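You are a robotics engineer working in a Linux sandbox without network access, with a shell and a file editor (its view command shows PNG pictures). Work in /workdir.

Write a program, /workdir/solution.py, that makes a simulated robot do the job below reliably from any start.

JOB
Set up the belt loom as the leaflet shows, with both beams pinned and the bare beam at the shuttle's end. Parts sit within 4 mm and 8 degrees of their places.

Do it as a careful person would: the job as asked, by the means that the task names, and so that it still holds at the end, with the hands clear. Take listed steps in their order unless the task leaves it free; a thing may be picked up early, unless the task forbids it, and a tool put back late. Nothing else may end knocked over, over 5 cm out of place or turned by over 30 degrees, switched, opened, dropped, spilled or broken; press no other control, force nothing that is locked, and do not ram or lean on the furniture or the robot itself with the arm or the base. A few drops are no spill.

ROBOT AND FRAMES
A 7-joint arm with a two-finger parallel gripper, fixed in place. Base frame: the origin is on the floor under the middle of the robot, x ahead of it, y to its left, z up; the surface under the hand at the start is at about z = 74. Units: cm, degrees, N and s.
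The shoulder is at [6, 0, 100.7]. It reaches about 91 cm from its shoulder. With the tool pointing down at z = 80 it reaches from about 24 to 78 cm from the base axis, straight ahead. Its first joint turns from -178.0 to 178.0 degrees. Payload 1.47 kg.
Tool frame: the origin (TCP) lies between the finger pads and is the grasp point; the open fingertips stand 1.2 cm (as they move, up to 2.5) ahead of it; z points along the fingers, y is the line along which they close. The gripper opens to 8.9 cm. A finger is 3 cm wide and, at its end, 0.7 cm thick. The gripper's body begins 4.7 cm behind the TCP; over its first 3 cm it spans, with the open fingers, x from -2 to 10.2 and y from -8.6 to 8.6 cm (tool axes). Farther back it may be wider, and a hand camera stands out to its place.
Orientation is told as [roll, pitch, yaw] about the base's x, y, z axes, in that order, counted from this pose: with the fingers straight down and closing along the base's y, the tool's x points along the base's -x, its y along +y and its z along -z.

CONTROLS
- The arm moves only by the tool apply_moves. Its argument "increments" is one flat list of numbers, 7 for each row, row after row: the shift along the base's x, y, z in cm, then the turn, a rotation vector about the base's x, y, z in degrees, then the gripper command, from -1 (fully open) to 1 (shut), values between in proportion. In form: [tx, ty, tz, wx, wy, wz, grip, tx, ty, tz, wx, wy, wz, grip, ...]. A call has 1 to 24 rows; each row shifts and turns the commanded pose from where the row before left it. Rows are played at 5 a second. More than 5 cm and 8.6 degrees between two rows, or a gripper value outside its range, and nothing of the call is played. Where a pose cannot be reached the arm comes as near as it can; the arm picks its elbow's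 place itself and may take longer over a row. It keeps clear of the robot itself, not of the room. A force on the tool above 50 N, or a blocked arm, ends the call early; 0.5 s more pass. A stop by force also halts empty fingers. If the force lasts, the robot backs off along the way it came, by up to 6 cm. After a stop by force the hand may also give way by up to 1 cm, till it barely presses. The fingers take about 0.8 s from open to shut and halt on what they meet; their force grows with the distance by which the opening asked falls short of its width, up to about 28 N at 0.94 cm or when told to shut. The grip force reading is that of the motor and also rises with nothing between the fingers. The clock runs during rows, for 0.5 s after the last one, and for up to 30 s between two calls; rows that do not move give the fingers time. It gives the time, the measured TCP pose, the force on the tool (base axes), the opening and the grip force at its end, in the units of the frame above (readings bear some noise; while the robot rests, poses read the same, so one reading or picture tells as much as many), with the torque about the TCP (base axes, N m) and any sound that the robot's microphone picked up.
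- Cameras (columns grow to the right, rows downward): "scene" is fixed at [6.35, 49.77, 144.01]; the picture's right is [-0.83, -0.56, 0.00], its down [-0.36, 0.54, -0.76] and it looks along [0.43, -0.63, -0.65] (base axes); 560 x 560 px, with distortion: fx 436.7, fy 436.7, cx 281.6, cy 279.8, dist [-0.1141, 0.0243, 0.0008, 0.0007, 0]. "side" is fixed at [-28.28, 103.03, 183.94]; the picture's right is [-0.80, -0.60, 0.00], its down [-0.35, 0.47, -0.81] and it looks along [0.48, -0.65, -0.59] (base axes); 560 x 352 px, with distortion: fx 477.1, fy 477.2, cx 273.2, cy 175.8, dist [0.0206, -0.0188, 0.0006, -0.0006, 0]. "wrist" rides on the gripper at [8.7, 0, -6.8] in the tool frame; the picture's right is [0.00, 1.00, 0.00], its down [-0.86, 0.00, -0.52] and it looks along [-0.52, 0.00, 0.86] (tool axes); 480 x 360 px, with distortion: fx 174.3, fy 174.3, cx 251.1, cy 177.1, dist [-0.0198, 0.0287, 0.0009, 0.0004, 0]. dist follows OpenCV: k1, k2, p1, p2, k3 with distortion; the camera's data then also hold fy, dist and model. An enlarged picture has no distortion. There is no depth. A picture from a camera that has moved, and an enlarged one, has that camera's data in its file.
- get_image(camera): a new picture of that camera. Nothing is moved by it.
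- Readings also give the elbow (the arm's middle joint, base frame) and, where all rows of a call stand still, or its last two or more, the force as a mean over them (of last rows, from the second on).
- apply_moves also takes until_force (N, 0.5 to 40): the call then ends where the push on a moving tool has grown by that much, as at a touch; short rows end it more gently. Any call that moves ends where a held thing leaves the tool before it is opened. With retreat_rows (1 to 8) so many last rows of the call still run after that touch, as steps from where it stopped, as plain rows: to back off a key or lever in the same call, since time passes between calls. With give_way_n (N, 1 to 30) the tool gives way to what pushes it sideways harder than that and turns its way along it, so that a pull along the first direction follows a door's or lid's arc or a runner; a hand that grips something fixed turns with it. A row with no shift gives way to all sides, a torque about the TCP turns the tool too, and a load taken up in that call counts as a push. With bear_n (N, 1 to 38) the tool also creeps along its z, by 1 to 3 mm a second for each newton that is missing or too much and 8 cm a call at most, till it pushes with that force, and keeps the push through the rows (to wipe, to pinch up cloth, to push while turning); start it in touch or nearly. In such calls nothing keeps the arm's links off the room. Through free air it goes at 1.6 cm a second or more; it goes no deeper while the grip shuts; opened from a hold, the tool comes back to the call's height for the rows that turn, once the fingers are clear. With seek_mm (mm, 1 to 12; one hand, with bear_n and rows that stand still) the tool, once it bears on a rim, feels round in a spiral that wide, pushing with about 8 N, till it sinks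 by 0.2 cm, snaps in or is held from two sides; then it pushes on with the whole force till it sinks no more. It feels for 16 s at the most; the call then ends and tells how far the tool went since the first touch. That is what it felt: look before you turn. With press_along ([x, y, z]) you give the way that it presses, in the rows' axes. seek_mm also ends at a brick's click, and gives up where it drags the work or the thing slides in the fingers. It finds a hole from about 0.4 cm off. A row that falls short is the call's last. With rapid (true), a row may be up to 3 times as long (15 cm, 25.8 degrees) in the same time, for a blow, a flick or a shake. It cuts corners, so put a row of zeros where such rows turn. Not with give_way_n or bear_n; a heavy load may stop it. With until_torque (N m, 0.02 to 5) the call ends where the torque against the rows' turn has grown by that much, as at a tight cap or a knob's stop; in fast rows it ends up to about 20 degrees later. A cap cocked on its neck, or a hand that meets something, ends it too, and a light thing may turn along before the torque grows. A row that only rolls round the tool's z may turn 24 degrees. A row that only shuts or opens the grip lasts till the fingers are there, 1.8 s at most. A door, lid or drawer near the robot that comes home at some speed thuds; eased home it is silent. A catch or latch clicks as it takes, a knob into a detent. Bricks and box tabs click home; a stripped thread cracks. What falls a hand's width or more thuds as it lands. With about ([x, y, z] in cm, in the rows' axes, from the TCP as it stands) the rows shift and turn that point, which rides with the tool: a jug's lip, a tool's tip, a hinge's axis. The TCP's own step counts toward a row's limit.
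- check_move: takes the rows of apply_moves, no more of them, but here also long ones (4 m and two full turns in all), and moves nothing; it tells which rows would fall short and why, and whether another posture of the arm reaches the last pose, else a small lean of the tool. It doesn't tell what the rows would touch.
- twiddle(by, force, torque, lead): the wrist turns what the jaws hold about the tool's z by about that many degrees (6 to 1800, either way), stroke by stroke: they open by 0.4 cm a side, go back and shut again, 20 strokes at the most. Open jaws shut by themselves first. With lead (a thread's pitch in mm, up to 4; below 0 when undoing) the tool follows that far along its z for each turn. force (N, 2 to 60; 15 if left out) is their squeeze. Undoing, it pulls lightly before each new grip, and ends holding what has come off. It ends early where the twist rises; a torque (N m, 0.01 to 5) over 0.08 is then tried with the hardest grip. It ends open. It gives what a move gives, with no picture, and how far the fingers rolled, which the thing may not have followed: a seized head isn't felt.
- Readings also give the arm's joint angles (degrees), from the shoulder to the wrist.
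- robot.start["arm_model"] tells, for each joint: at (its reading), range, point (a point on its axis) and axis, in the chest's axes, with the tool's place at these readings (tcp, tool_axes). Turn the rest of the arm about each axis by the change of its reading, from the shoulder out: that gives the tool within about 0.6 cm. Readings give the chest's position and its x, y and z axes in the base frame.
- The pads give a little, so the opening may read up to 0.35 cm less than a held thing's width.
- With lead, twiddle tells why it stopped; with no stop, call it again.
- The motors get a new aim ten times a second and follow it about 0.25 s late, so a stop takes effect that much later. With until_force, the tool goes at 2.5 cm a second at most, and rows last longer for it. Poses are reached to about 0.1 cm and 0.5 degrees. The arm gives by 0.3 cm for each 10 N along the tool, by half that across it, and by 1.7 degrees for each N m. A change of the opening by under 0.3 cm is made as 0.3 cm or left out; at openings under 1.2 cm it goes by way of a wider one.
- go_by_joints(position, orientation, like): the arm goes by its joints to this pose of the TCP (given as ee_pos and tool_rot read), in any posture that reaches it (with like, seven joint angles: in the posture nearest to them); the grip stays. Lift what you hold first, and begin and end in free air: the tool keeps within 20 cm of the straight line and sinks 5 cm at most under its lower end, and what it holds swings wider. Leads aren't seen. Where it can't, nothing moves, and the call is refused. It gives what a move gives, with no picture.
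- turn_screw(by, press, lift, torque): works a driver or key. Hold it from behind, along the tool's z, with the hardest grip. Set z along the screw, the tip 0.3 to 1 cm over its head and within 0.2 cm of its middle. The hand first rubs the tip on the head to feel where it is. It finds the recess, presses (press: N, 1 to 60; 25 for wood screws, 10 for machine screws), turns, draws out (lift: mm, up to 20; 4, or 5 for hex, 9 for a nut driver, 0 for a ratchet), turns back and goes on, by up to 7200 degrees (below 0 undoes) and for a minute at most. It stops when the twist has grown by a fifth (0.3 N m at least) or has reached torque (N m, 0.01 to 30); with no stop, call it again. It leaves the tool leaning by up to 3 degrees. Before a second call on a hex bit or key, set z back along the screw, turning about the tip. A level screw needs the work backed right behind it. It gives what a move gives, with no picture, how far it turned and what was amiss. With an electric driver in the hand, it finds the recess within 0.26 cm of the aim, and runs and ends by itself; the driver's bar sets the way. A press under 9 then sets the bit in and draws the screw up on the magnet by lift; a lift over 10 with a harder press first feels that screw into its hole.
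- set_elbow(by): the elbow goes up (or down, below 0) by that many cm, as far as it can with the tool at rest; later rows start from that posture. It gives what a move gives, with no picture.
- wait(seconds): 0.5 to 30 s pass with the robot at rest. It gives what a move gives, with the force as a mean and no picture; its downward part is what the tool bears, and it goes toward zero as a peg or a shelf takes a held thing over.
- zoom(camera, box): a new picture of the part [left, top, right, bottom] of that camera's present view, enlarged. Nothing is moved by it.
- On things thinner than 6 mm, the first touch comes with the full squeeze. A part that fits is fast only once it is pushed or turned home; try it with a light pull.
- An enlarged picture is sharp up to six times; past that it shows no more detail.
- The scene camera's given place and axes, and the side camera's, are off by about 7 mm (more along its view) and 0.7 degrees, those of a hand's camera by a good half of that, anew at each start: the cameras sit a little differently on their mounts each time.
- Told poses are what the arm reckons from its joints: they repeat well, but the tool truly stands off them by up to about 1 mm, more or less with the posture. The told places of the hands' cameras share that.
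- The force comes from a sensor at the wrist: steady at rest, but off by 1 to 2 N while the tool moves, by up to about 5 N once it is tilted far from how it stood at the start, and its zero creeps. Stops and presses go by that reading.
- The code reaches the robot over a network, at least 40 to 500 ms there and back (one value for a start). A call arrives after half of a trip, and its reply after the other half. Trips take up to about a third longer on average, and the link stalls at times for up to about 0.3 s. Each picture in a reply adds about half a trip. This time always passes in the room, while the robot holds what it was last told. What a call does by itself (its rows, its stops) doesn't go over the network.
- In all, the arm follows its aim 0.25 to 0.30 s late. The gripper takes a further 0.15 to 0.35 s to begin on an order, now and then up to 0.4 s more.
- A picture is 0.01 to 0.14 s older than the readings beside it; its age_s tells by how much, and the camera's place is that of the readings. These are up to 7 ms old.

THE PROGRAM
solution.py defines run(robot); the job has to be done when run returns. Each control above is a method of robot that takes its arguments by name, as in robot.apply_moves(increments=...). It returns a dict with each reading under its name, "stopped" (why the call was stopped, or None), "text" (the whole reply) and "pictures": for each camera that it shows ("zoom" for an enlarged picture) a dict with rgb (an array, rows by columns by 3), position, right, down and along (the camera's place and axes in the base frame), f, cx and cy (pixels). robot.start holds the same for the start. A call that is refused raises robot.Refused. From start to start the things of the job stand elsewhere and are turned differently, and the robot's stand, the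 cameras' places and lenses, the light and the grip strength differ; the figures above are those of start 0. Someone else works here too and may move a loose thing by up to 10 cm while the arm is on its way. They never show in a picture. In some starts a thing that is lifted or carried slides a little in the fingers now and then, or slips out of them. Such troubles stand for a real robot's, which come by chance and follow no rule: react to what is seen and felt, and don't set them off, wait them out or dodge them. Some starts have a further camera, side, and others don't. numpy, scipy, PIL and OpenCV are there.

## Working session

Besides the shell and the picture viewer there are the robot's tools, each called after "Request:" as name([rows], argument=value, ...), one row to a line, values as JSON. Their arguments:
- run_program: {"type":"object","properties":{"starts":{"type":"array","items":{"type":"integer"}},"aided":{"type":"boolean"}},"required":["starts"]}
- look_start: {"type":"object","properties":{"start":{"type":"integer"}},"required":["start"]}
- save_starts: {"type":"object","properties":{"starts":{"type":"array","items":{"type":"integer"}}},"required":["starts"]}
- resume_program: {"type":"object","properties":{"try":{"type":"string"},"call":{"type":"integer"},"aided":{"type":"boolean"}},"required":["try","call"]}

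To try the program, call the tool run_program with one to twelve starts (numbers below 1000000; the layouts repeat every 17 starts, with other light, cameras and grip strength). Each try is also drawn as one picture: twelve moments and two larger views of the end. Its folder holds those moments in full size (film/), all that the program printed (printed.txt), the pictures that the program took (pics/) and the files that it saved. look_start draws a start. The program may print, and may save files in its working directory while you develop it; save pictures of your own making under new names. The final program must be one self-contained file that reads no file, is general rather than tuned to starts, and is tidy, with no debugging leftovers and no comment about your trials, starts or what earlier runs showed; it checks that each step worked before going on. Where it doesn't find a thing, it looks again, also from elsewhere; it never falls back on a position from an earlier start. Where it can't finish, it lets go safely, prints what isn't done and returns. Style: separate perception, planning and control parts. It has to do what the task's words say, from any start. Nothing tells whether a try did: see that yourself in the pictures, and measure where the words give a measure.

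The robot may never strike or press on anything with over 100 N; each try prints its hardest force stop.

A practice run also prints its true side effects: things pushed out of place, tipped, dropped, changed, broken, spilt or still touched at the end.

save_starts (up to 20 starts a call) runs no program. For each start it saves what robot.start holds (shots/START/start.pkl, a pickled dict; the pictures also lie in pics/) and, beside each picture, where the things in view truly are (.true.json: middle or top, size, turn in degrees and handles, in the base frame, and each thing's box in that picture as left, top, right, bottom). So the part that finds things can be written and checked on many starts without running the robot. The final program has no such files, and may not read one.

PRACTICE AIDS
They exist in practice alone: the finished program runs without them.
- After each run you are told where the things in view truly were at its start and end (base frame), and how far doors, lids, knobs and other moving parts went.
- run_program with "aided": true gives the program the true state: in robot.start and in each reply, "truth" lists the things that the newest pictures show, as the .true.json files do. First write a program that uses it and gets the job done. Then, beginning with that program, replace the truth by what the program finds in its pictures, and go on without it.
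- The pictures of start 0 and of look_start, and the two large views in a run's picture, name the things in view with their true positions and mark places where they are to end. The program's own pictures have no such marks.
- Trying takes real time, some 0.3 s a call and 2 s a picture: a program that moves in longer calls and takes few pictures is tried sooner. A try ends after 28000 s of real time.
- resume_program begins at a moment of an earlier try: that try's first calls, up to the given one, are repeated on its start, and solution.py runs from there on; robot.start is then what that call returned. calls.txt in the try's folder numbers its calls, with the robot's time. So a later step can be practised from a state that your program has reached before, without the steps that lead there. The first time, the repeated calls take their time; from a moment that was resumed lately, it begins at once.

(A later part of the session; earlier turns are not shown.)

```bash
cd /workdir && cat src/20_perception.py | head -330
```

```text
# ======================================================================================
# Perception
# ======================================================================================

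# Limits of warmth (red over blue), tint (magenta over green) and brightness, all as natural
# logarithms and counted from the table's paint as the same camera sees it.
COLOURS = {PAINT: ((-0.3, -0.2, -0.7), (0.3, 0.2, 0.5)),
           OAK: ((0.75, -0.05, -2.2), (1.7, 0.46, 1.0)),
           WALNUT: ((0.74, 0.47, -2.2), (1.4, 0.85, 0.5)),
           GREY: ((0.45, 0.33, -1.8), (0.76, 0.58, 0.25)),
           WHITE: ((0.3, 0.25, -0.4), (0.72, 0.55, 2.0)),
           RED: ((1.0, 1.05, -3.0), (3.0, 3.0, 0.5)),
           GREEN: ((-0.3, -1.3, -2.0), (0.72, -0.12, 0.3)),
           BRASS: ((0.8, -1.2, -1.8), (2.8, 0.2, 2.0))}


class Body:
    """A thing of a known kind at an estimated pose."""

    def __init__(self, kind, pose):
        self.kind, self.shape, self.pose = kind, kind.shape, pose
        self.support = 0.0

    @property
    def centre(self):
        return self.pose[:3, 3]

    @property
    def corners(self):
        return carry(self.pose, self.shape.corners)

    def hides(self, points, eye):
        hidden = length(np.cross(unit(points - eye), self.centre - eye)) < self.shape.radius
        if hidden.any():
            back = inverse(self.pose)
            hidden[hidden] = self.shape.hides(carry(back, points[hidden]), carry(back, eye))
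        return hidden

    def gap(self, points):
        return self.shape.gap(carry(inverse(self.pose), points))

    def underlies(self, points):
        return self.gap(points * (1 - UP) + self.centre * UP) < 0

    def near(self, other, margin=0.0):
        return length(self.centre - other.centre) < self.shape.radius + other.shape.radius + margin

    def clashes(self, others, share=0.1):
        """Whether more than a share of it would be inside one of the others."""
        points = carry(self.pose, probes(self.shape)[0])
        return any(self.near(other) and np.mean(other.gap(points) < 0) > share for other in others)


def shades(rgb):
    """Warmth, tint and brightness at each pixel."""
    red, green, blue = cv2.split(np.log(cv2.GaussianBlur(np.float32(rgb), (0, 0), 1) + 4))
    return np.dstack([red - blue, red + blue - 2 * green, green])


def told_pose(picture):
    pose = frame(picture['position'])
    axes = np.column_stack([picture[name] for name in ('right', 'down', 'along')])
    pose[:3, :3] = Rotation.from_matrix(axes).as_matrix()
    return pose


class Camera:
    """The hand camera's lens, its colour cast, and (as pose) how it sits off its told place."""

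    def __init__(self, picture, tool):
        self.mount = inverse(tool) @ told_pose(picture)
        self.size = np.array(picture['rgb'].shape[1::-1])
        self.lens = np.array([[picture['f'], 0, picture['cx']],
                              [0, picture.get('fy', picture['f']), picture['cy']], [0, 0, 1]])
        self.distortion = np.array(picture.get('dist', np.zeros(5)), float)
        self.pose = np.eye(4)
        self.paint = np.zeros(3)

    def box_round(self, points, tool):
        """The part of the picture that shows the points, with the tool at the given pose."""
        local = carry(inverse(tool @ self.mount @ self.pose), points)
        local[:, 2] = np.maximum(local[:, 2], 0.5 * length(local[:, :2]))
        pixels = cv2.projectPoints(local, np.zeros(3), np.zeros(3), self.lens, self.distortion)[0][:, 0]
        low, high = np.clip([pixels.min(axis=0), pixels.max(axis=0)], 0, self.size)
        half = self.size / 2 * np.clip(((high - low + 16) / self.size).max(), 1 / 5, 1)
        middle = np.clip((low + high) / 2, half, self.size - half)
        return [round(value) for value in (*(middle - half), *(middle + half))]

    def balance(self, views):
        """Take the table's blue-green paint as the reference for all colours."""
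        pixels = np.vstack([shades(view.rgb)[::4, ::4].reshape(-1, 3) for view in views])
        warmth, tint, brightness = pixels.T
        painted = (warmth + tint < -0.4) & (abs(warmth - tint) < 0.5) & (brightness > 3.6)
        if painted.any():
            self.paint = np.median(pixels[painted], axis=0)


class View:
    """A picture without distortion, with the told pose of its camera and what rode in front of it."""

    def __init__(self, camera, picture, screens=()):
        self.camera, self.rgb, self.screens = camera, picture['rgb'], list(screens)
        self.focal, self.middle = picture['f'], np.array([picture['cx'], picture['cy']])
        self.size = np.array(self.rgb.shape[1::-1])
        self.pose = told_pose(picture)
        self.blurs = {}

    @property
    def true_pose(self):
        return self.pose @ self.camera.pose

    @cached_property
    def materials(self):
        """At each pixel one bit for each material that it could show."""
        relative = shades(self.rgb) - np.float32(self.camera.paint)
        bits = np.full(self.rgb.shape[:2], ANY, np.uint16)
        for material, limits in COLOURS.items():
            mask = cv2.inRange(relative, *limits)
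            bits[(mask if material == PAINT else cv2.dilate(mask, None)) > 0] |= material
        return bits

    def materials_at(self, points):
        """The materials that show in line with each point; none where it is out of the picture."""
        return self.sample(self.materials, points)

    def sample(self, image, points):
        pixels = self.project(points)[0] + 0.5
        inside = np.all((pixels > 0) & (pixels < self.size), axis=1)
        columns, rows = pixels[inside].astype(int).T
        values = np.zeros(len(points), image.dtype)
        values[inside] = image[rows, columns]
        return values

    def silhouette(self, bodies):
        mask = np.zeros(self.rgb.shape[:2], np.uint8)
        for body in bodies:
            for solid in body.shape.solids:
                pixels = np.clip(self.project(carry(body.pose, solid.corners))[0], -3e4, 3e4)
                cv2.fillConvexPoly(mask, cv2.convexHull(np.int32(pixels)), 1)
        return mask

    def ignore(self, body):
        """Leave out the part of the picture that shows a carried body."""
        self.screens.append(body)
        self.materials[cv2.dilate(self.silhouette([body]), np.ones((15, 15))) > 0] = 0

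    def blurred(self, scale):
        """The picture smoothed, with its shadows brightened."""
        if scale not in self.blurs:
            self.blurs[scale] = cv2.GaussianBlur(22 * np.sqrt(np.float32(self.rgb) + 12), (0, 0), 0.7 * scale)
        return self.blurs[scale]

    def edge_maps(self, blur):
        """For each of eight directions across, how near each pixel is to an edge."""
        slopes = [cv2.Sobel(self.blurred(2), cv2.CV_32F, *order) / 4 for order in ((1, 0), (0, 1))]
        grid = np.float32(np.dstack(np.meshgrid(*map(np.arange, self.size))))
        whole = np.hypot(*map(length, slopes))
        maps = []
        for angle in np.arange(8) * np.pi / 8:
            across = np.float32([np.cos(angle), np.sin(angle)])
            contrast = length(across[0] * slopes[0] + across[1] * slopes[1])
            beside = np.maximum(*(cv2.remap(contrast, grid + step, None, cv2.INTER_LINEAR) for step in (across, -across)))
            ridges = (contrast > beside) * (contrast > 0.93 * whole) * np.clip((contrast - 1) / 6, 0, 1)
            widened = cv2.dilate(np.float32(ridges), np.ones((2 * blur + 1,) * 2))
            maps.append(cv2.GaussianBlur(widened, (0, 0), blur))
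        return np.array(maps)

    def project(self, points):
        """The pixels of the points, and their depths."""
        local = carry(inverse(self.true_pose), points)
        depths = np.maximum(local[:, 2], 1e-3)
        return self.focal * local[:, :2] / depths[:, None] + self.middle, depths

    def showing(self, points, screens, limit):
        """The indices of the points that are in the picture and behind none of the screens.

        They are thinned out to about the limit; the second result says by what factor.
        """
        pixels, _ = self.project(points)
        shown = np.flatnonzero(np.all((pixels > 3) & (pixels < self.size - 4), axis=1))
        stride = 1 + len(shown) // limit
        shown = shown[::stride]
        for screen in (*self.screens, *screens):
            shown = shown[~screen.hides(points[shown], self.true_pose[:3, 3])]
        return shown, stride


def leverage(pull, points, pivot):
    """How a small shift and turn about the pivot moves the points along the pulls."""
    return np.hstack([pull, np.radians(np.cross(points - pivot, pull))])


class Trace:
    """A body's edges laid over a view, with the contrast found on a line across each."""

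    STEPS = 20
    CLOSE = 22

    def __init__(self, body, view, screens, reach):
        self.view = view
        shape, camera = body.shape, view.true_pose
        seen, plainness = shape.edges_seen_from(carry(inverse(body.pose), camera[:3, 3]))
        points = carry(body.pose, shape.points[seen])
        shown, stride = view.showing(points, [other for other in screens if other is not body], 700)
        self.count = len(shown)
        if not self.count:
            return
        self.points = points = points[shown]
        self.pixels, depths = view.project(points)
        along = view.project(points + shape.spans[seen[shown]] @ body.pose[:3, :3].T)[0] - self.pixels
        self.weights = plainness[shown] * length(along) * stride * depths / np.median(depths)
        self.across = unit(along)[:, ::-1] * [1, -1]
        outward = np.sum(self.across * (self.pixels - view.middle), axis=1)
        self.pull = np.c_[view.focal * self.across, -outward] / depths[:, None] @ camera[:3, :3].T
        self.gain = view.focal / np.median(depths)
        self.reach = max(2.0, reach * self.gain)
        self.scale = int(np.ceil(2 * self.reach / self.STEPS))
        breadth = np.clip(length(along), 3 * self.scale, 8 + 3 * self.scale)
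        palette = ANY if self.gain > self.CLOSE and reach < 0.2 else body.kind.palette
        self.contrast = self.measure(unit(along) * breadth[:, None], shape.made_of[seen[shown]] | palette)

    def measure(self, breadth, palette):
        """The change of colour at each step across, where one of the palette's colours is near."""
        offsets = np.arange(-self.STEPS - 2, self.STEPS + 3) * self.scale / 2
        lines = self.pixels[:, None] + offsets[:, None] * self.across[:, None]
        colours = np.mean([cv2.remap(self.view.blurred(self.scale), np.float32(lines + share * breadth[:, None]),
                                     None, cv2.INTER_LINEAR, borderMode=cv2.BORDER_REPLICATE)
                           for share in np.linspace(-0.5, 0.5, 5 if self.gain > self.CLOSE else 3)], axis=0)
        own = cv2.remap(self.view.materials, np.float32(lines), None, cv2.INTER_NEAREST) & np.uint16(palette[:, None])
        near = cv2.dilate(own, np.ones((1, 17), np.uint8))[:, 2:-2] > 0
        return near * length(colours[:, 4:] - colours[:, :-4]) / 2

    def precision(self):
        """The weight of each point in a fit: two centimetres of edge count as one measurement."""
        return self.weights / (2 * self.gain) / ((0.015 * self.gain) ** 2 + (self.reach / 6) ** 2)

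    def merit(self, shifts):
        """How much edge lies under the points for each column of shifts (pixels)."""
        strength = np.pad(self.contrast / (self.contrast + 8), ((0, 0), (1, 1)))
        steps = np.clip(2 * shifts / self.scale + self.STEPS + 1.5, 0, 2 * self.STEPS + 2)
        return self.weights @ np.take_along_axis(strength, steps.astype(int), axis=1)

    def nearest_edges(self):
        """How far across from each point the likeliest edge lies (pixels), and how clear it is."""
        before, here, after = self.contrast[:, :-2], self.contrast[:, 1:-1], self.contrast[:, 2:]
        offsets = np.arange(1 - self.STEPS, self.STEPS) * self.scale / 2
        peaks = (here > before) & (here >= after) & (here > 2) & (abs(offsets) < 1.5 * self.reach)
        best = np.argmax(peaks * np.sqrt(here) * np.exp(-2 * (offsets / self.reach) ** 2), axis=1)
        found, before, here, after = (values[np.arange(self.count), best]
                                      for values in (peaks, before, here, after))
        fraction = (before - after) / np.minimum(before - 2 * here + after, -1e-6) / 2
        return found * (offsets[best] + fraction * self.scale / 2), found * np.minimum(here / 8, 1)


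class Fit:
    """Fits poses to the edges in some views.

    spreads tells, for a body and if wanted for the camera, how far off its pose may be:
    three shifts and three turns, or a matrix whose columns are the ways in which it may be off.
    screens are the bodies that may hide something. riders are bodies that go along with the body.
    """

    def __init__(self, views, spreads, screens=(), riders=()):
        self.views, self.screens, self.riders = views, screens, riders
        self.free = list(spreads)
        self.priors = [thing.pose for thing in self.free]
        self.spread = block_diag(*(np.diag(s) if np.ndim(s) == 1 else s for s in spreads.values()))
        self.stiffness = np.linalg.inv(self.spread @ self.spread.T)

    def traces(self, reach):
        traces = (Trace(body, view, self.screens, reach)
                  for view in self.views for body in (self.free[0], *self.riders))
        return [trace for trace in traces if trace.count]

    def slopes(self, trace):
        """How a nudge of each pose moves the trace's points across their edges (pixels)."""
        on_body = leverage(trace.pull, trace.points, self.free[0].centre)
        on_view = -leverage(trace.pull, trace.points, trace.view.true_pose[:3, 3])
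        on_camera = on_view @ np.kron(np.eye(2), trace.view.pose[:3, :3])
        return np.hstack([on_body, on_camera][:len(self.free)])

    def move(self, step):
        back = inverse(self.free[0].pose)
        for thing, part in zip(self.free, step.reshape(-1, 6)):
            thing.pose = nudged(thing.pose, part)
        for rider in self.riders:
            rider.pose = self.free[0].pose @ back @ rider.pose

    def search(self, reach):
        """Try many poses within the spreads and move to the one that lies on the most edge."""
        traces = [(trace, np.float32(self.slopes(trace) @ self.spread)) for trace in self.traces(reach)]
        random = np.random.default_rng(0)
        best = np.zeros((len(self.spread), 1))
        for width, count in ((1.0, 400), (0.3, 150)):
            tries = np.float32(np.hstack([best, best + width * random.normal(size=(len(best), count))]))
            merit = sum(trace.merit(slopes @ tries) for trace, slopes in traces)
            best = tries[:, [np.argmax(merit * np.exp(-0.01 * np.sum(tries ** 2, axis=0)))]]
        self.move(self.spread @ best)
        return self

    def refine(self, *reaches):
        """Draw the outlines onto the nearest edges, looking as far as each reach (cm) in turn."""
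        for reach in reaches:
            traces = self.traces(reach)
            if not traces:
                break
            slopes = np.vstack([self.slopes(trace) for trace in traces])
            offsets, clearness = np.hstack([trace.nearest_edges() for trace in traces])
            tolerance = np.concatenate([np.full(trace.count, trace.reach / 2) for trace in traces])
            weights = clearness * np.concatenate([trace.precision() for trace in traces])
            drift = np.concatenate([difference(thing.pose, prior)
                                    for thing, prior in zip(self.free, self.priors)])
            step = np.zeros(len(drift))
            for _ in range(5):
                trust = weights / (1 + ((slopes @ step - offsets) / tolerance) ** 2) ** 2
                step = np.linalg.solve(slopes.T @ (trust[:, None] * slopes) + self.stiffness,
                                       slopes.T @ (trust * offsets) - self.stiffness @ drift)
            self.move(step)
        return self


def scan(shape, view, turns, shifts, count=6):
    """Of all the given poses under all the given shifts, the few that lie on the most edge."""
    maps, found = view.edge_maps(2), []
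    for pose in turns:
        seen, plainness = shape.edges_seen_from(carry(inverse(pose), view.true_pose[:3, 3]))
        shown, _ = view.showing(carry(pose, shape.points[seen]), [], 150)
        if len(shown) < 10:
            continue
```

```bash
cd /workdir && cat src/20_perception.py | tail -n +331
```

```text
        points, spans = shape.points[seen[shown]], shape.spans[seen[shown]]
        pixels, depths = view.project(carry(pose, points))
        along = view.project(carry(pose, points + spans))[0] - pixels
        directions = np.round(np.arctan2(along[:, 0], -along[:, 1]) * 8 / np.pi).astype(int) % 8
        weights = plainness[shown] * length(along) * depths ** 2
        pixels = view.project((carry(pose, points) + shifts[:, None]).reshape(-1, 3))[0]
        columns, rows = np.clip(pixels + 0.5, 0, view.size - 1).astype(int).T.reshape(2, len(shifts), -1)
        scores = maps[directions, rows, columns] @ weights / weights.sum()
        for _ in range(2):
            found.append((scores.max(), frame(shifts[scores.argmax()]) @ pose))
            scores[length(shifts - shifts[scores.argmax()]) < 0.4] = 0
    return [pose for _, pose in sorted(found, key=lambda entry: -entry[0])[:count]]


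def edge_support(body, views, screens):
    """The share of the body's edges that the views show where they should be."""
    found, expected = 0.0, 20.0
    for view in views:
        trace = Trace(body, view, screens, 0.04)
        if trace.count:
            offsets, clearness = trace.nearest_edges()
            found += trace.weights @ (np.sqrt(clearness) * np.exp(-2 * (offsets / trace.reach) ** 2))
            expected += trace.weights.sum()
    return found / expected


def colour_support(body, views, screens):
    """The share of the body's surface that shows in the right colour, for its worst material."""
    points, materials = body.shape.skin
    points = carry(body.pose, points)
    found, expected = np.zeros((2, len(points)))
    for view in views:
        shown, _ = view.showing(points, {body, *screens}, 500)
        found[shown] += view.materials_at(points[shown]) & materials[shown] > 0
        expected[shown] += 1
    return min(found[materials == material].sum() / (expected[materials == material].sum() + 1)
               for material in body.shape.materials)


def support(body, views, screens):
    return edge_support(body, views, screens) * np.sqrt(colour_support(body, views, screens))


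@lru_cache(maxsize=None)
def probes(shape):
    """Points just inside and just outside of a shape's edges."""
    depth = 0.35 if shape.radius < 9.5 else 1.2
    chosen = np.random.default_rng(0).permutation(np.flatnonzero(~shape.on_rim))
    points, outward = shape.points[chosen], unit(sum(shape.faces)[chosen])
    inner, outer = points - depth * outward, points + (depth + 0.6) * outward
    plain = [solid for solid in shape.solids if solid.material != ANY]
    usable = (shape.gap(outer) > 0.5) & (np.min([solid.gap(points) for solid in plain], axis=0) < 0.01)
    return inner[usable][:160], outer[usable][:160]


class Volume:
    """The space over the table through which no view sees the table's paint."""

    CELL = 0.5
    CORNER = np.array([0.0, -90.0, TABLE_TOP - 0.25])
    CELLS = (240, 360, 72)
    STRIDES = np.array([CELLS[1] * CELLS[2], CELLS[2], 1])

    def __init__(self, views):
        ground = self.CORNER + self.CELL * np.argwhere(np.ones((*self.CELLS[:2], 1))) + 0.25 * UP
        painted = sum(view.materials_at(ground) & PAINT > 0 for view in views) >= 2
        patches, _ = ndimage.label(ndimage.binary_opening(painted.reshape(self.CELLS[:2]), iterations=2))
        large = (patches > 0) & (np.bincount(patches.ravel())[patches] > 1000)
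        outline = cv2.convexHull(cv2.findNonZero(np.uint8(large)))
        top = cv2.erode(cv2.fillConvexPoly(np.uint8(large), outline, 1), None, iterations=2)
        self.table = ground[top.ravel() > 0]
        self.paint = ground[cv2.erode(np.uint8(painted).reshape(top.shape) & top, None).ravel() > 0]
        overhang = np.roll(top, round(15 / self.CELL), axis=0)
        footprint, layers = ground[(top | overhang).ravel() > 0], []
        for level in range(54):
            points = footprint + (level + 0.5) * self.CELL * UP
            for view in views:
                points = points[view.materials_at(points) & PAINT == 0]
            layers.append(points)
        self.points = np.vstack(layers)
        self.seen = np.column_stack([view.materials_at(self.points) for view in views])

    def explain(self, body):
        """Take away what the body accounts for."""
        left = length(self.points - body.centre) > body.shape.radius + 1
        left[~left] = body.gap(self.points[~left]) > 0.1
        self.points, self.seen = self.points[left], self.seen[left]

    def shares(self, materials):
        """For each point, the share of the views that see one of the materials there."""
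        looks = np.count_nonzero(self.seen, axis=1)
        return np.count_nonzero(self.seen & materials, axis=1) / np.maximum(looks, 3)

    def index(self, offsets):
        return np.round(offsets / self.CELL).astype(int) @ self.STRIDES

    def evidence(self, kind):
        """A function that rates a pose of this kind, when shifted sideways by each of some spots."""
        cells = np.zeros(np.prod(self.CELLS), np.float32)
        cells[self.index(self.points - self.CORNER)] = self.shares(kind.palette) ** 2

        def rate(pose, spots=np.zeros((1, 3)), thinning=1):
            inside, outside = (
                cells.take(self.index(spots)[:, None] + self.index(carry(pose, points[::thinning]) - self.CORNER),
                           mode='clip').mean(axis=1) for points in probes(kind.shape))
            return inside - outside

        return rate

    def guesses(self, kind, stands):
        """Scores and poses at which a thing of this kind could rest, best first."""
        rate, core = self.evidence(kind), kind.shape.solids[0]
        berths = [stand.pose @ berth.pose for stand in stands for berth in RACKED + LOOM
                  if berth.stand is stand.kind and berth.kind is kind]
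        found = [(1.35 * rate(pose)[0], pose) for pose in berths]
        likely = self.points[self.shares(core.material) > 0.3]
        surfaces = np.full(len(likely), TABLE_TOP)
        for stand in stands:
            surfaces[stand.underlies(likely)] = stand.centre[2] + stand.shape.corners[:, 2].max()
        for rest, surface in itertools.product(kind.rests, np.unique(surfaces)):
            lying = raised(rest, kind.resting(rest, surface))
            anchor = carry(lying, core.centre)
            spots = likely[(surfaces == surface) & (abs(likely[:, 2] - anchor[2]) <= self.CELL / 2)] * (1 - UP)
            for yaw in range(0, 360, 6):
                found += self.peaks(rate, yawed(yaw) @ frame(anchor * (UP - 1)) @ lying, spots)
        return sorted(found, key=lambda guess: -guess[0])

    def leaning_guesses(self, kind, _stands):
        """The same for a part that has come to rest at any angle, against something else."""
        if kind not in PARTS:
            return []
        rate, core = self.evidence(kind), kind.shape.solids[0]
        spots = self.points[(self.shares(core.material) > 0.5) & (self.shares(kind.palette) > 0.75)
                            & (abs(self.points[:, 2] - TABLE_TOP - 7) < 6.5)] - self.CORNER * UP
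        spots = spots[::1 + len(spots) // 3000]
        found = []
        for turn in Rotation.random(1500, random_state=0).as_rotvec(degrees=True):
            found += self.peaks(rate, frame(self.CORNER * UP, turn) @ frame(-core.centre), spots)
        return sorted(found, key=lambda guess: -guess[0])

    @staticmethod
    def peaks(rate, pose, spots):
        spots = spots[np.argsort(-rate(pose, spots, 8))[:60]]
        scores = rate(pose, spots)
        while len(scores) and scores.max() > 0.1:
            spot = spots[scores.argmax()]
            yield scores.max(), frame(spot) @ pose
            scores[length(spots - spot) < 2.5] = 0


RESTING = (0.3, 0.3, 0.06, 0.5, 0.5, 7.0)


def best_fit(kind, poses, views, screens, spread=RESTING):
    """Fit a thing of this kind from each of the poses; give the one that the views bear out best."""
    bodies = [Body(kind, pose) for pose in poses]
    for body in bodies:
        Fit(views, {body: spread}, screens).search(1.2).refine(0.5, 0.25, 0.12, 0.06)
        if kind is ROD:
            body.pose = unrolled(body.pose)
        body.support = support(body, views, screens)
        note('guess', kind.name, body.pose, body.support)  # DEV
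    return max(bodies, key=lambda body: body.support + 0.03 * body.pose[2, 2])


def find(kind, count, guesses, views, known):
    """Up to so many bodies of this kind that the views bear out, best first."""
    found = []
    solid = [body for body in known if body.kind in PARTS and kind is not PIN]
    while guesses and len(found) < count + 3 and sum(body.support > 0.55 for body in found) < count:
        top_score, top_pose = guesses[0]
        if Body(kind, top_pose).clashes(solid, 0.3):
            guesses = guesses[1:]
            continue
        near = [length(pose[:2, 3] - top_pose[:2, 3]) < 0.6 * kind.shape.radius for _, pose in guesses]
        rivals = []
        for score, pose in itertools.compress(guesses, near):
            if len(rivals) == 8 or (rivals and score < 0.6 * top_score):
                break
            if all(kind.mismatch(pose, other)[1] > 20 or abs(pose[2, 3] - other[2, 3]) > 0.5
                   for other in rivals):
                rivals.append(pose)
        body = best_fit(kind, rivals, views, known)
        note('spot', kind.name, top_score, len(rivals), body.pose, body.support)  # DEV
        body.support *= not body.clashes(solid)
        found.append(body)
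        guesses = list(itertools.compress(guesses, np.logical_not(near)))
        if body.support > 0.4:
            guesses = [guess for guess in guesses if not Body(kind, guess[1]).clashes([body])]
    return sorted(found, key=lambda body: -body.support)[:count]


def spread_about(pivot, body, spread):
    """The ways in which a body may be off, given along and about the axes of another pose."""
    axes = pivot[:3, :3]
    swing = np.radians(np.cross(axes.T, body.centre - pivot[:3, 3])).T
    return np.block([[axes, swing], [np.zeros((3, 3)), axes]]) * spread


def levelled(body):
    """The body's pose, set flat on the table."""
    yaw = np.degrees(np.arctan2(body.pose[1, 0], body.pose[0, 0]))
    return frame((*body.centre[:2], body.kind.resting(np.eye(4))), (0, 0, yaw))


def fit_held(part, view, hand):
    """Fit a part between the fingers, where it may have slid. Tells whether it was made out."""
    pads = hand.pose @ frame((0, 0, 1.5))

    def fitted(pose, slide):
        body = Body(part.kind, pose)
        spread = spread_about(pads, body, (slide, 0.1, slide, 0.7, 10 * slide, 0.7))
        Fit([view], {body: spread}).refine(0.25, 0.15, 0.08, 0.04, 0.04)
        body.support = edge_support(body, [view], [])
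        return body

    unmoved = fitted(part.pose, 0.08)
    for slide, twists in ((1.0, np.linspace(-8, 8, 13)), (2.6, np.linspace(-50, 50, 55))):
        steps = np.arange(-slide, slide, 0.1)
        shifts = np.array(list(itertools.product(steps, [0], steps))) @ pads[:3, :3].T
        turns = [pads @ frame(turn=(0, twist, 0)) @ inverse(pads) @ unmoved.pose for twist in twists]
        best = max((fitted(pose, 0.4) for pose in scan(part.shape, view, turns, shifts)),
                   key=lambda body: body.support, default=unmoved)
        note('held', difference(inverse(hand.pose) @ unmoved.pose, inverse(hand.pose) @ part.pose), unmoved.support, difference(inverse(hand.pose) @ best.pose, inverse(hand.pose) @ part.pose)[::2], best.support)  # DEV
        best = best if best.support > unmoved.support + 0.02 else unmoved
        if best.support > 0.6 and length(best.centre - part.centre) < 0.3:
            break
    if best.support > 0.45:
        part.pose = best.pose
    return best.support > 0.45


class Bench:
    """What is known of the things on the table."""

    CREDIBLE = 0.36

    def __init__(self):
        self.bodies = []
        self.table = self.paint = np.zeros((0, 3))

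    def all(self, *kinds):
        return [body for body in self.bodies if body.kind in kinds]

    def besides(self, body):
        return [other for other in self.bodies if other is not body]

    def missing(self, held):
        """How many things of each kind are neither known on the table nor held."""
        return Counter({kind: kind.count for kind in KINDS}) - Counter(
            body.kind for body in (*self.bodies, held) if body)

    @property
    def base(self):
        return self.all(BASE)[0]

    def seat(self, berth, like):
        """The pose of a part in a berth of the loom, turned most like a given pose."""
        return berth.kind.twin_nearest(self.base.pose @ berth.pose, like)

    def occupant(self, berth):
        """The part that sits properly in a berth of the loom."""
        for body in self.all(berth.kind) if self.all(BASE) else []:
            offset = difference(inverse(self.seat(berth, body.pose)) @ body.pose, np.eye(4))
            if np.all(abs(offset) < PLAY[body.kind]):
                return body
        return None

    def fitted(self):
        return [part for part in map(self.occupant, LOOM) if part]

    def open_berths(self):
        return [berth for berth in LOOM if not self.occupant(berth)]

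    def calibrate(self, views):
        """Fit the camera's seat on its mount to the base. Tells whether the base was found."""
        camera = views[0].camera
        if not self.all(BASE):
            camera.balance(views)
        found = self.all(BASE) or find(BASE, 1, Volume(views).guesses(BASE, []), views, [])
        for base in found:
            base.pose = levelled(base)
            Fit(views, {base: (1, 1, 0.01, 0.01, 0.01, 3), camera: (0.4, 0.4, 1, 0.4, 0.4, 0.4)},
                self.bodies).refine(2, 1.5, 1, 0.7, 0.5, 0.3, 0.2, 0.1, 0.05)
            base.support = support(base, views, self.bodies)
            note('calibrate', camera.pose, base.pose, base.support)  # DEV
        return any(base.support > 0.5 for base in found)

    def survey(self, views, held):
        """Keep the things that are still where they were, and search for the others."""
        volume, fitted = Volume(views), self.fitted()
        self.table, self.paint = volume.table, volume.paint
        for body in self.bodies:
            if body not in fitted and body.kind is not BASE:
                Fit(views, {body: RESTING}, self.bodies).refine(0.25, 0.12, 0.06)
        note('kept', [(body.kind.name[:5], support(body, views, self.bodies)) for body in self.bodies])  # DEV
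        self.bodies = [body for body in self.bodies
                       if support(body, views, self.bodies) > (0.42 if body in fitted else 0.58)]
        for body in self.bodies:
            volume.explain(body)
        for guess in (volume.guesses, volume.leaning_guesses):
            for kind, count in self.missing(held).items():
                for body in find(kind, count, guess(kind, self.all(*STANDS)), views, self.bodies):
                    note('found', kind.name, body.pose, body.support)  # DEV
                    if body.support > self.CREDIBLE:
                        self.bodies.append(body)
                        volume.explain(body)

    def stranger_near(self, point, view):
        """Whether something now hides table that was bare, close to the point."""
        known = cv2.dilate(view.silhouette(self.bodies + view.screens), np.ones((19, 19)))
        things = (view.materials & (OAK | WALNUT | GREY | RED) > 0) & (known == 0)
        things = cv2.morphologyEx(np.uint8(things), cv2.MORPH_OPEN, np.ones((7, 7)))
        area = view.sample(things, self.paint[length((self.paint - point)[:, :2]) < 14]).sum() * Volume.CELL ** 2
        note('stranger', area)  # DEV
        return area > 4

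    def inspect(self, part, poses, views, screens=(), spread=(0.2, 0.2, 0.06, 0.5, 0.5, 4.0)):
        """Fit a part afresh to close views, from each of the poses. Tells whether it is there."""
        screens = [*self.besides(part), *screens]
        best = best_fit(part.kind, poses, views, screens, spread)
        edges = edge_support(best, views, screens)
        note('inspect', part.kind.name, best.pose, difference(best.pose, part.pose), best.support, edges)  # DEV
        show('inspect', views, [best], screens)  # DEV
        there = best.support > self.CREDIBLE and edges > 0.5
        if there:
            part.pose = best.pose
        return there

    def inspect_seated(self, part, berth, views, screens=()):
        """The same for a part that should be in a berth."""
        seat = self.seat(berth, part.pose)
        rolls = (*range(-27, 28, 9), -45, 45, -65, 65, -90, 90) if part.kind in BEAMS else (0,)
        spread = spread_about(seat, Body(part.kind, seat), np.minimum(np.divide(PLAY[part.kind], 3), 4))
        poses = [*(seat @ frame(turn=(0, roll, 0)) for roll in rolls), part.pose]
        return self.inspect(part, poses, views, screens, spread)

    def refit_base(self, views, screens=()):
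        """Fit the base afresh, together with the parts in it. Tells whether it is there."""
        base, fitted = self.base, self.fitted()
        screens, before = [*self.bodies, *screens], base.pose
        fit = Fit(views, {base: (0.15, 0.15, 0.08, 0.04, 0.04, 0.2)}, screens,
                  [part for part in fitted if part.kind in (SHUTTLE, *POSTS)])
        fit.priors = [levelled(base)]
        fit.search(0.5).refine(0.2, 0.1, 0.05, 0.05)
        for part in set(fitted) - set(fit.riders):
            part.pose = base.pose @ inverse(before) @ part.pose
        note('base', difference(base.pose, before), support(base, views, screens))  # DEV
        return support(base, views, screens) > 0.42
```

```bash
cd /workdir && cat src/30_planning.py
```

```text
# ======================================================================================
# Planning
# ======================================================================================

FINGERS_DOWN = frame(turn=(0, 180, 0))
HOVER = 7.0
CRUISE = TABLE_TOP + 16


def pointing(yaw, tilt=0.0, roll=0.0):
    """The tool's turn: fingers down, leant about the closing line, then across it, then yawed."""
    return yawed(yaw) @ frame(turn=(roll, 0, 0)) @ FINGERS_DOWN @ frame(turn=(0, tilt, 0))


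def survey_poses(turn):
    """Tool poses from which the hand camera sees all of the table that the arm can reach.

    Each turn gives other ones.
    """
    swivel, back = (0, 18, -18)[turn % 3], (0, 7, 3)[turn % 3]
    rows = ((90, -12, 35, (-43, -17, 18)), (180, 8, 32, (37, 0, -38)), (270, -12, 35, (-20, 15, 42)))
    return [frame((54 - back - y * y / 200, y, TABLE_TOP + height)) @ pointing(yaw + swivel, tilt)
            for yaw, tilt, height, ys in rows for y in ys]


class Linkage:
    """The arm's kinematics."""

    def __init__(self, start):
        model, chest = start['arm_model'], frame(start['chest position'])
        chest[:3, :3] = np.transpose(start['chest axes'])
        tool = frame(model['tcp'])
        tool[:3, :3] = np.transpose(model['tool_axes'])
        self.tool = chest @ tool
        self.readings, self.ranges = np.array(model['at']), np.array(model['range'])
        self.points = carry(chest, np.array(model['point']))
        self.axes = unit(np.array(model['axis']) @ chest[:3, :3].T)
        self.shoulder, elbow, wrist = self.points[[1, 3, 5]]
        self.span = length(elbow - self.shoulder) + length(wrist - elbow)

    def forward(self, joints):
        """The tool's pose, and the point and axis of each joint."""
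        moved, points, axes = np.eye(4), [], []
        for point, axis, angle in zip(self.points, self.axes, joints - self.readings):
            points.append(carry(moved, point))
            axes.append(moved[:3, :3] @ axis)
            turn = frame(turn=axis * angle)
            turn[:3, 3] = point - turn[:3, :3] @ point
            moved = moved @ turn
        return moved @ self.tool, np.array(points), np.array(axes)

    def posture(self, tool):
        """Joint angles that reach the pose comfortably with the elbow up, or None."""
        x, y, _ = tool[:3, 3] - 24 * tool[:3, 2] - self.shoulder
        azimuth, yaw = np.degrees([np.arctan2(y, x), np.arctan2(-tool[0, 1], tool[1, 1])])
        joints, used = np.array([azimuth, 10, 0, 105, 0, 85, 180 + azimuth - yaw]), [0, 1, 3, 4, 5, 6]
        for _ in range(14):
            pose, points, axes = self.forward(joints)
            error = difference(tool, pose)
            if length(error) < 0.05:
                joints[6] = (joints[6] + 180) % 360 - 180
                inside = np.all((joints > self.ranges[:, 0] + 7) & (joints < self.ranges[:, 1] - 7))
                bent = length(points[5] - self.shoulder) < self.span - 0.8 and joints[5] > 10
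                return joints if inside and bent else None
            slopes = np.hstack([np.radians(np.cross(axes, pose[:3, 3] - points)), axes])[used].T
            step = np.linalg.solve(slopes.T @ slopes + 1e-4 * np.eye(6), slopes.T @ error)
            joints[used] += step * min(1, 30 / abs(step).max())
        return None


class Terrain:
    """The height of everything on the table, widened by several margins."""

    CELL = 0.25
    CORNER = np.array([-20.0, -100.0])
    CELLS = np.array([560, 800])
    CROWDING = {1.75: 0.0, 1.0: 0.7, 0.5: 2.0, 0.25: 5.0}
    WIDE = 4.0

    def __init__(self, bodies):
        heights = np.full(self.CELLS, TABLE_TOP, np.float32)
        for body in bodies:
            points = carry(body.pose, body.shape.skin[0])
            np.maximum.at(heights, self.cells(points), np.float32(points[:, 2]))
        heights = cv2.morphologyEx(heights, cv2.MORPH_CLOSE, np.ones((3, 3)))
        self.maps = {}
        for margin in (*self.CROWDING, self.WIDE):
            size = 2 * round(margin / self.CELL) + 1
            self.maps[margin] = cv2.dilate(heights, cv2.getStructuringElement(cv2.MORPH_ELLIPSE, (size, size)))

    def cells(self, points):
        cells = ((points[:, :2] - self.CORNER) / self.CELL).astype(int)
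        return tuple(np.clip(cells, 0, self.CELLS - 1).T)

    def headroom(self, points, margin):
        return (points[:, 2] - self.maps[margin][self.cells(points)]).min()

    def crowding(self, points):
        """The cost of coming straight down to these points."""
        return next((cost for margin, cost in self.CROWDING.items() if self.headroom(points, margin) > -0.05),
                    np.inf)

    def room(self, points):
        """How far each point is from the nearest thing."""
        bare = self.maps[self.CELL] <= TABLE_TOP
        return self.CELL * ndimage.distance_transform_edt(bare)[self.cells(points)]


@lru_cache(maxsize=None)
def hand_points(opening):
    solids = fingers(opening).shape.solids
    return np.vstack([PALM, *(solid.skin(0.35 if solid.centre[2] > -1 else 0.8) for solid in solids)])


# A way to hold a part: the tool's pose in the part's frame, and the width between the pads.
Grip = namedtuple('Grip', 'cost pose width')
# One pick and place; slack is how much wider than the part the fingers open at either end.
Plan = namedtuple('Plan', 'cost part grip goal berth pick_slack place_slack')
NO_PLAN = Plan(np.inf, *[None] * 6)


@lru_cache(maxsize=None)
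def grips(kind):
    handling = HANDLING[kind]
    return [Grip(hold_rank + 1.5 * depth_rank + 4 * width_rank + 2 * bool(roll),
                 frame((0, *hold)) @ pointing(spin, tilt, roll) @ frame((0, 0, depth - FINGERTIP)), width)
            for hold_rank, hold in enumerate(handling.holds)
            for depth_rank, depth in enumerate(handling.depths)
            for width_rank, (width, turns) in enumerate(handling.widths.items()) for spin, roll in turns
            for tilt in np.union1d(handling.tilts, np.negative(handling.tilts))]


def alike(kind, pose):
    return pose @ kind.twins[::max(1, len(kind.twins) // 24)]


def release_height(berth):
    """A pin is let go just short of its seat, as pressing on the beam's end would tip the beam."""
    return 0.15 if berth and berth.kind is PIN else 0.0


def lean_cost(tool):
    lean = np.degrees(np.arccos(np.clip(-tool[..., 2, 2], -1, 1)))
    return np.where(lean < 62, (lean / 18) ** 2, np.inf)


class Planner:
    """Chooses grips, places to set things down, and routes."""

    SLACKS = {2.0: 0.0, 1.3: 0.5, 0.8: 1.5, 3.6: 1.0}

    def __init__(self, linkage, bench):
        self.linkage, self.bench = linkage, bench

    def terrain(self, without=None):
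        return Terrain(self.bench.besides(without))

    def strain(self, tool, terrain):
        """The cost of working at a pose, for the arm."""
        if length((carry(tool, PALM) - self.linkage.shoulder)[:, :2]).min() < 10:
            return np.inf
        low = self.linkage.posture(tool)
        high = None if low is None else self.linkage.posture(raised(tool, HOVER + 2))
        if high is None:
            return np.inf
        points = self.linkage.forward(low)[1]
        if terrain.headroom(np.linspace(points[3], points[5], 8), Terrain.WIDE) < 7:
            return np.inf
        spare = self.linkage.span - length(self.linkage.forward(high)[1][5] - self.linkage.shoulder)
        return max(0, 3 - spare) + max(0, abs(low[6]) - 150) / 20 + max(0, 28 - low[5]) / 8

    def approach(self, tool, width, terrain):
        """The cost of opening or shutting the hand at a pose, and the slack to open it by.

        The hand comes and goes vertically, so the more its closing line slopes, the wider it opens.
        """
        needed = 0.5 + 3 * abs(tool[2, 1]) / max(length(tool[:2, 1]), 0.1)
        cost, slack = min(((cost + terrain.crowding(carry(tool, hand_points(round(width + slack, 1)))), slack)
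                           for slack, cost in self.SLACKS.items() if slack > needed), default=(np.inf, None))
        return (cost + self.strain(tool, terrain) if cost < np.inf else cost), slack

    def transfer(self, part, start, goal, berth, terrain, limit=np.inf):
        """The cheapest way to take a part from one pose to another, if it is under the limit."""
        ends, choices = alike(part.kind, goal), grips(part.kind)
        poses = np.array([grip.pose for grip in choices])
        bounds = (np.array([grip.cost for grip in choices]) + lean_cost(start @ poses))[:, None] \
            + lean_cost(ends @ poses[:, None])
        known = {}

        def approach(tool, width):
            key = tuple(np.round(tool[:3], 2).ravel())
            if key not in known:
                known[key] = self.approach(tool, width, terrain)
            return known[key]

        best = NO_PLAN
        for row, column in zip(*np.unravel_index(np.argsort(bounds, axis=None), bounds.shape)):
            if bounds[row, column] >= min(limit, best.cost):
                break
            grip, end = choices[row], ends[column]
            picking, pick_slack = approach(start @ grip.pose, grip.width)
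            if bounds[row, column] + picking < min(limit, best.cost):
                placing, place_slack = approach(raised(end @ grip.pose, release_height(berth)), grip.width)
                cost = bounds[row, column] + picking + placing
                if cost < min(limit, best.cost):
                    best = Plan(cost, part, grip, end, berth, pick_slack, place_slack)
        return best

    def free_spots(self, terrain, count=2):
        """Bare places on the table that are handy for the arm."""
        spots = self.bench.table[::7]
        outline = cv2.convexHull(np.float32(spots[:, :2]))
        inset = [cv2.pointPolygonTest(outline, spot[:2], True) for spot in spots]
        reach = length((spots - self.linkage.shoulder)[:, :2])
        merit = np.minimum(np.minimum(terrain.room(spots), inset), 13) - 0.25 * abs(reach - 46)
        for _ in range(count):
            spot = spots[merit.argmax()]
            yield spot
            merit[length(spots - spot) < 15] = -np.inf

    def layovers(self, kind, rests, terrain):
        """Poses in which a part can be set down on the bare table, each without a berth."""
        for spot, rest, yaw in itertools.product(self.free_spots(terrain), rests, range(0, 360, 45)):
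            pose = frame((*spot[:2], kind.resting(rest)), (0, 0, yaw)) @ rest
            if terrain.crowding(carry(pose, kind.shape.skin[0])) == 0:
                yield pose, None

    def stopovers(self, berth, terrain):
        """Where a part can be gripped anew on its way to a berth; a beam also in its own slots."""
        yield from self.layovers(berth.kind, berth.kind.rests, terrain)
        for roll in (-30, 30, -45, 45, -60, 60, -90, 90) if berth.kind in BEAMS else ():
            rolled = berth._replace(pose=berth.pose @ frame(turn=(0, roll, 0)))
            yield self.bench.base.pose @ rolled.pose, rolled

    def fitting(self, parts, berths):
        """The best move that brings one of the parts to one of the berths, or on its way there."""
        best = NO_PLAN
        tasks = [(part, self.bench.base.pose @ berth.pose, berth, terrain)
                 for part, terrain in zip(parts, map(self.terrain, parts)) for berth in berths]
        for part, seat, berth, terrain in tasks:
            plan = self.transfer(part, part.pose, seat, berth, terrain, best.cost)
            best = plan if plan.cost < best.cost else best
        saving = best.cost - 16
        for part, seat, berth, terrain in tasks:
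            for pose, stop in self.stopovers(berth, terrain) if saving > 0 else ():
                first = self.transfer(part, part.pose, pose, stop, terrain, saving)
                if first.cost < np.inf:
                    second = self.transfer(part, pose, seat, berth, terrain, saving - first.cost)
                    if second.cost < np.inf:
                        best, saving = first, first.cost + second.cost
        return best

    def clearing(self, parts):
        """The best move that takes the first of the parts that can be got at to a bare place."""
        best = NO_PLAN
        for part, rest in ((part, rest) for part in parts for rest in part.kind.rests):
            terrain = self.terrain(part)
            for pose, _ in self.layovers(part.kind, [rest], self.terrain()):
                plan = self.transfer(part, part.pose, pose, None, terrain, best.cost)
                best = plan if plan.cost < best.cost else best
            if best is not NO_PLAN:
                break
        return best

    def due_berths(self):
        """The open berths of the leaflet's earliest step that is not done."""
        berths = self.bench.open_berths()
        return [berth for berth in berths if berth.kind is berths[0].kind]

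    def next_move(self):
        """Fit a part that is due; but first take off what lies loose on the loom or is in the way."""
        berths, fitted = self.due_berths(), self.bench.fitted()
        loose = [part for part in self.bench.all(*PARTS) if part not in fitted]
        strays = [part for part in loose if self.bench.base.underlies(part.corners).any()]
        due = [part for part in strays or loose if part.kind is berths[0].kind]
        plan = self.fitting(due, berths)
        if plan is NO_PLAN and (due or strays):
            places = np.array([part.centre for part in due]
                              + [self.bench.seat(berth, np.eye(4))[:3, 3] for berth in berths])
            gaps = {part: part.gap(places).min() for part in loose if part not in due}
            neighbours = sorted((part for part in gaps if gaps[part] < 8), key=gaps.get)
            plan = self.clearing(strays + neighbours + due)
        return plan

    def onward(self, part, grip):
        """Where best to take a part that is already held: to a berth, else to a bare place."""
        terrain = self.terrain()
        berths = [(self.bench.seat(berth, part.pose), berth) for berth in self.due_berths()
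                  if berth.kind is part.kind]
        for goals in (berths, self.layovers(part.kind, part.kind.rests, terrain)):
            best = NO_PLAN
            for goal, berth in goals:
                for end in alike(part.kind, goal):
                    tool = raised(end @ grip.pose, release_height(berth))
                    if lean_cost(tool) < best.cost:
                        cost, slack = self.approach(tool, grip.width, terrain)
                        if cost + lean_cost(tool) < best.cost:
                            best = Plan(cost + lean_cost(tool), part, grip, end, berth, None, slack)
            if best is not NO_PLAN:
                break
        return best

    def blind_goal(self):
        """A tool pose with the fingertips just over bare table, for a part that is held anyhow."""
        terrain = self.terrain()
        poses = [raised(frame(spot), FINGERTIP + 0.3) @ pointing(yaw)
                 for spot in self.free_spots(terrain) for yaw in range(0, 360, 90)]
        return min(poses, key=lambda pose: self.approach(pose, 3.0, terrain)[0])

    def aloft(self, tool, load, height, inward):
        """The pose lifted until all of the load is above a height, and drawn in towards mid reach."""
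        pose = raised(tool, max(0, height - carry(tool, load)[:, 2].min()))
        radial = (tool[:3, 3] - self.linkage.shoulder) * (1 - UP)
        pose[:3, 3] -= unit(radial) * np.clip(length(radial) - 42, -inward, inward)
        return pose

    def route(self, start, end, load):
        """Two poses above the start and the end, between which the arm can swing by its joints."""
        terrain = self.terrain()
        for extra, inward in ((0, 0), (0, 4), (0, 9), (6, 9), (6, 16), (14, 16), (14, 30)):
            poses = [self.aloft(tool, load, CRUISE + extra, inward) for tool in (start, end)]
            postures = [self.linkage.posture(pose) for pose in poses]
            if any(posture is None for posture in postures):
                continue
            path = (self.linkage.forward(joints)[0] for joints in np.linspace(*postures, 25))
            if all(terrain.headroom(carry(pose, load), Terrain.WIDE) > 2 for pose in path):
                return poses
        return poses

    def viewpoints(self, target):
        """Tool poses from which the hand camera sees a point closely from three sides."""
        x, y, _ = target - self.linkage.shoulder
        azimuth = np.degrees(np.arctan2(y, x))
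        poses = (frame(target) @ pointing(azimuth + side, tilt) @ frame((2, 0, -19))
                 for side, tilt in ((270, -15), (180, 15), (90, -15)))
        return [pose for pose in poses if self.linkage.posture(pose) is not None]
```

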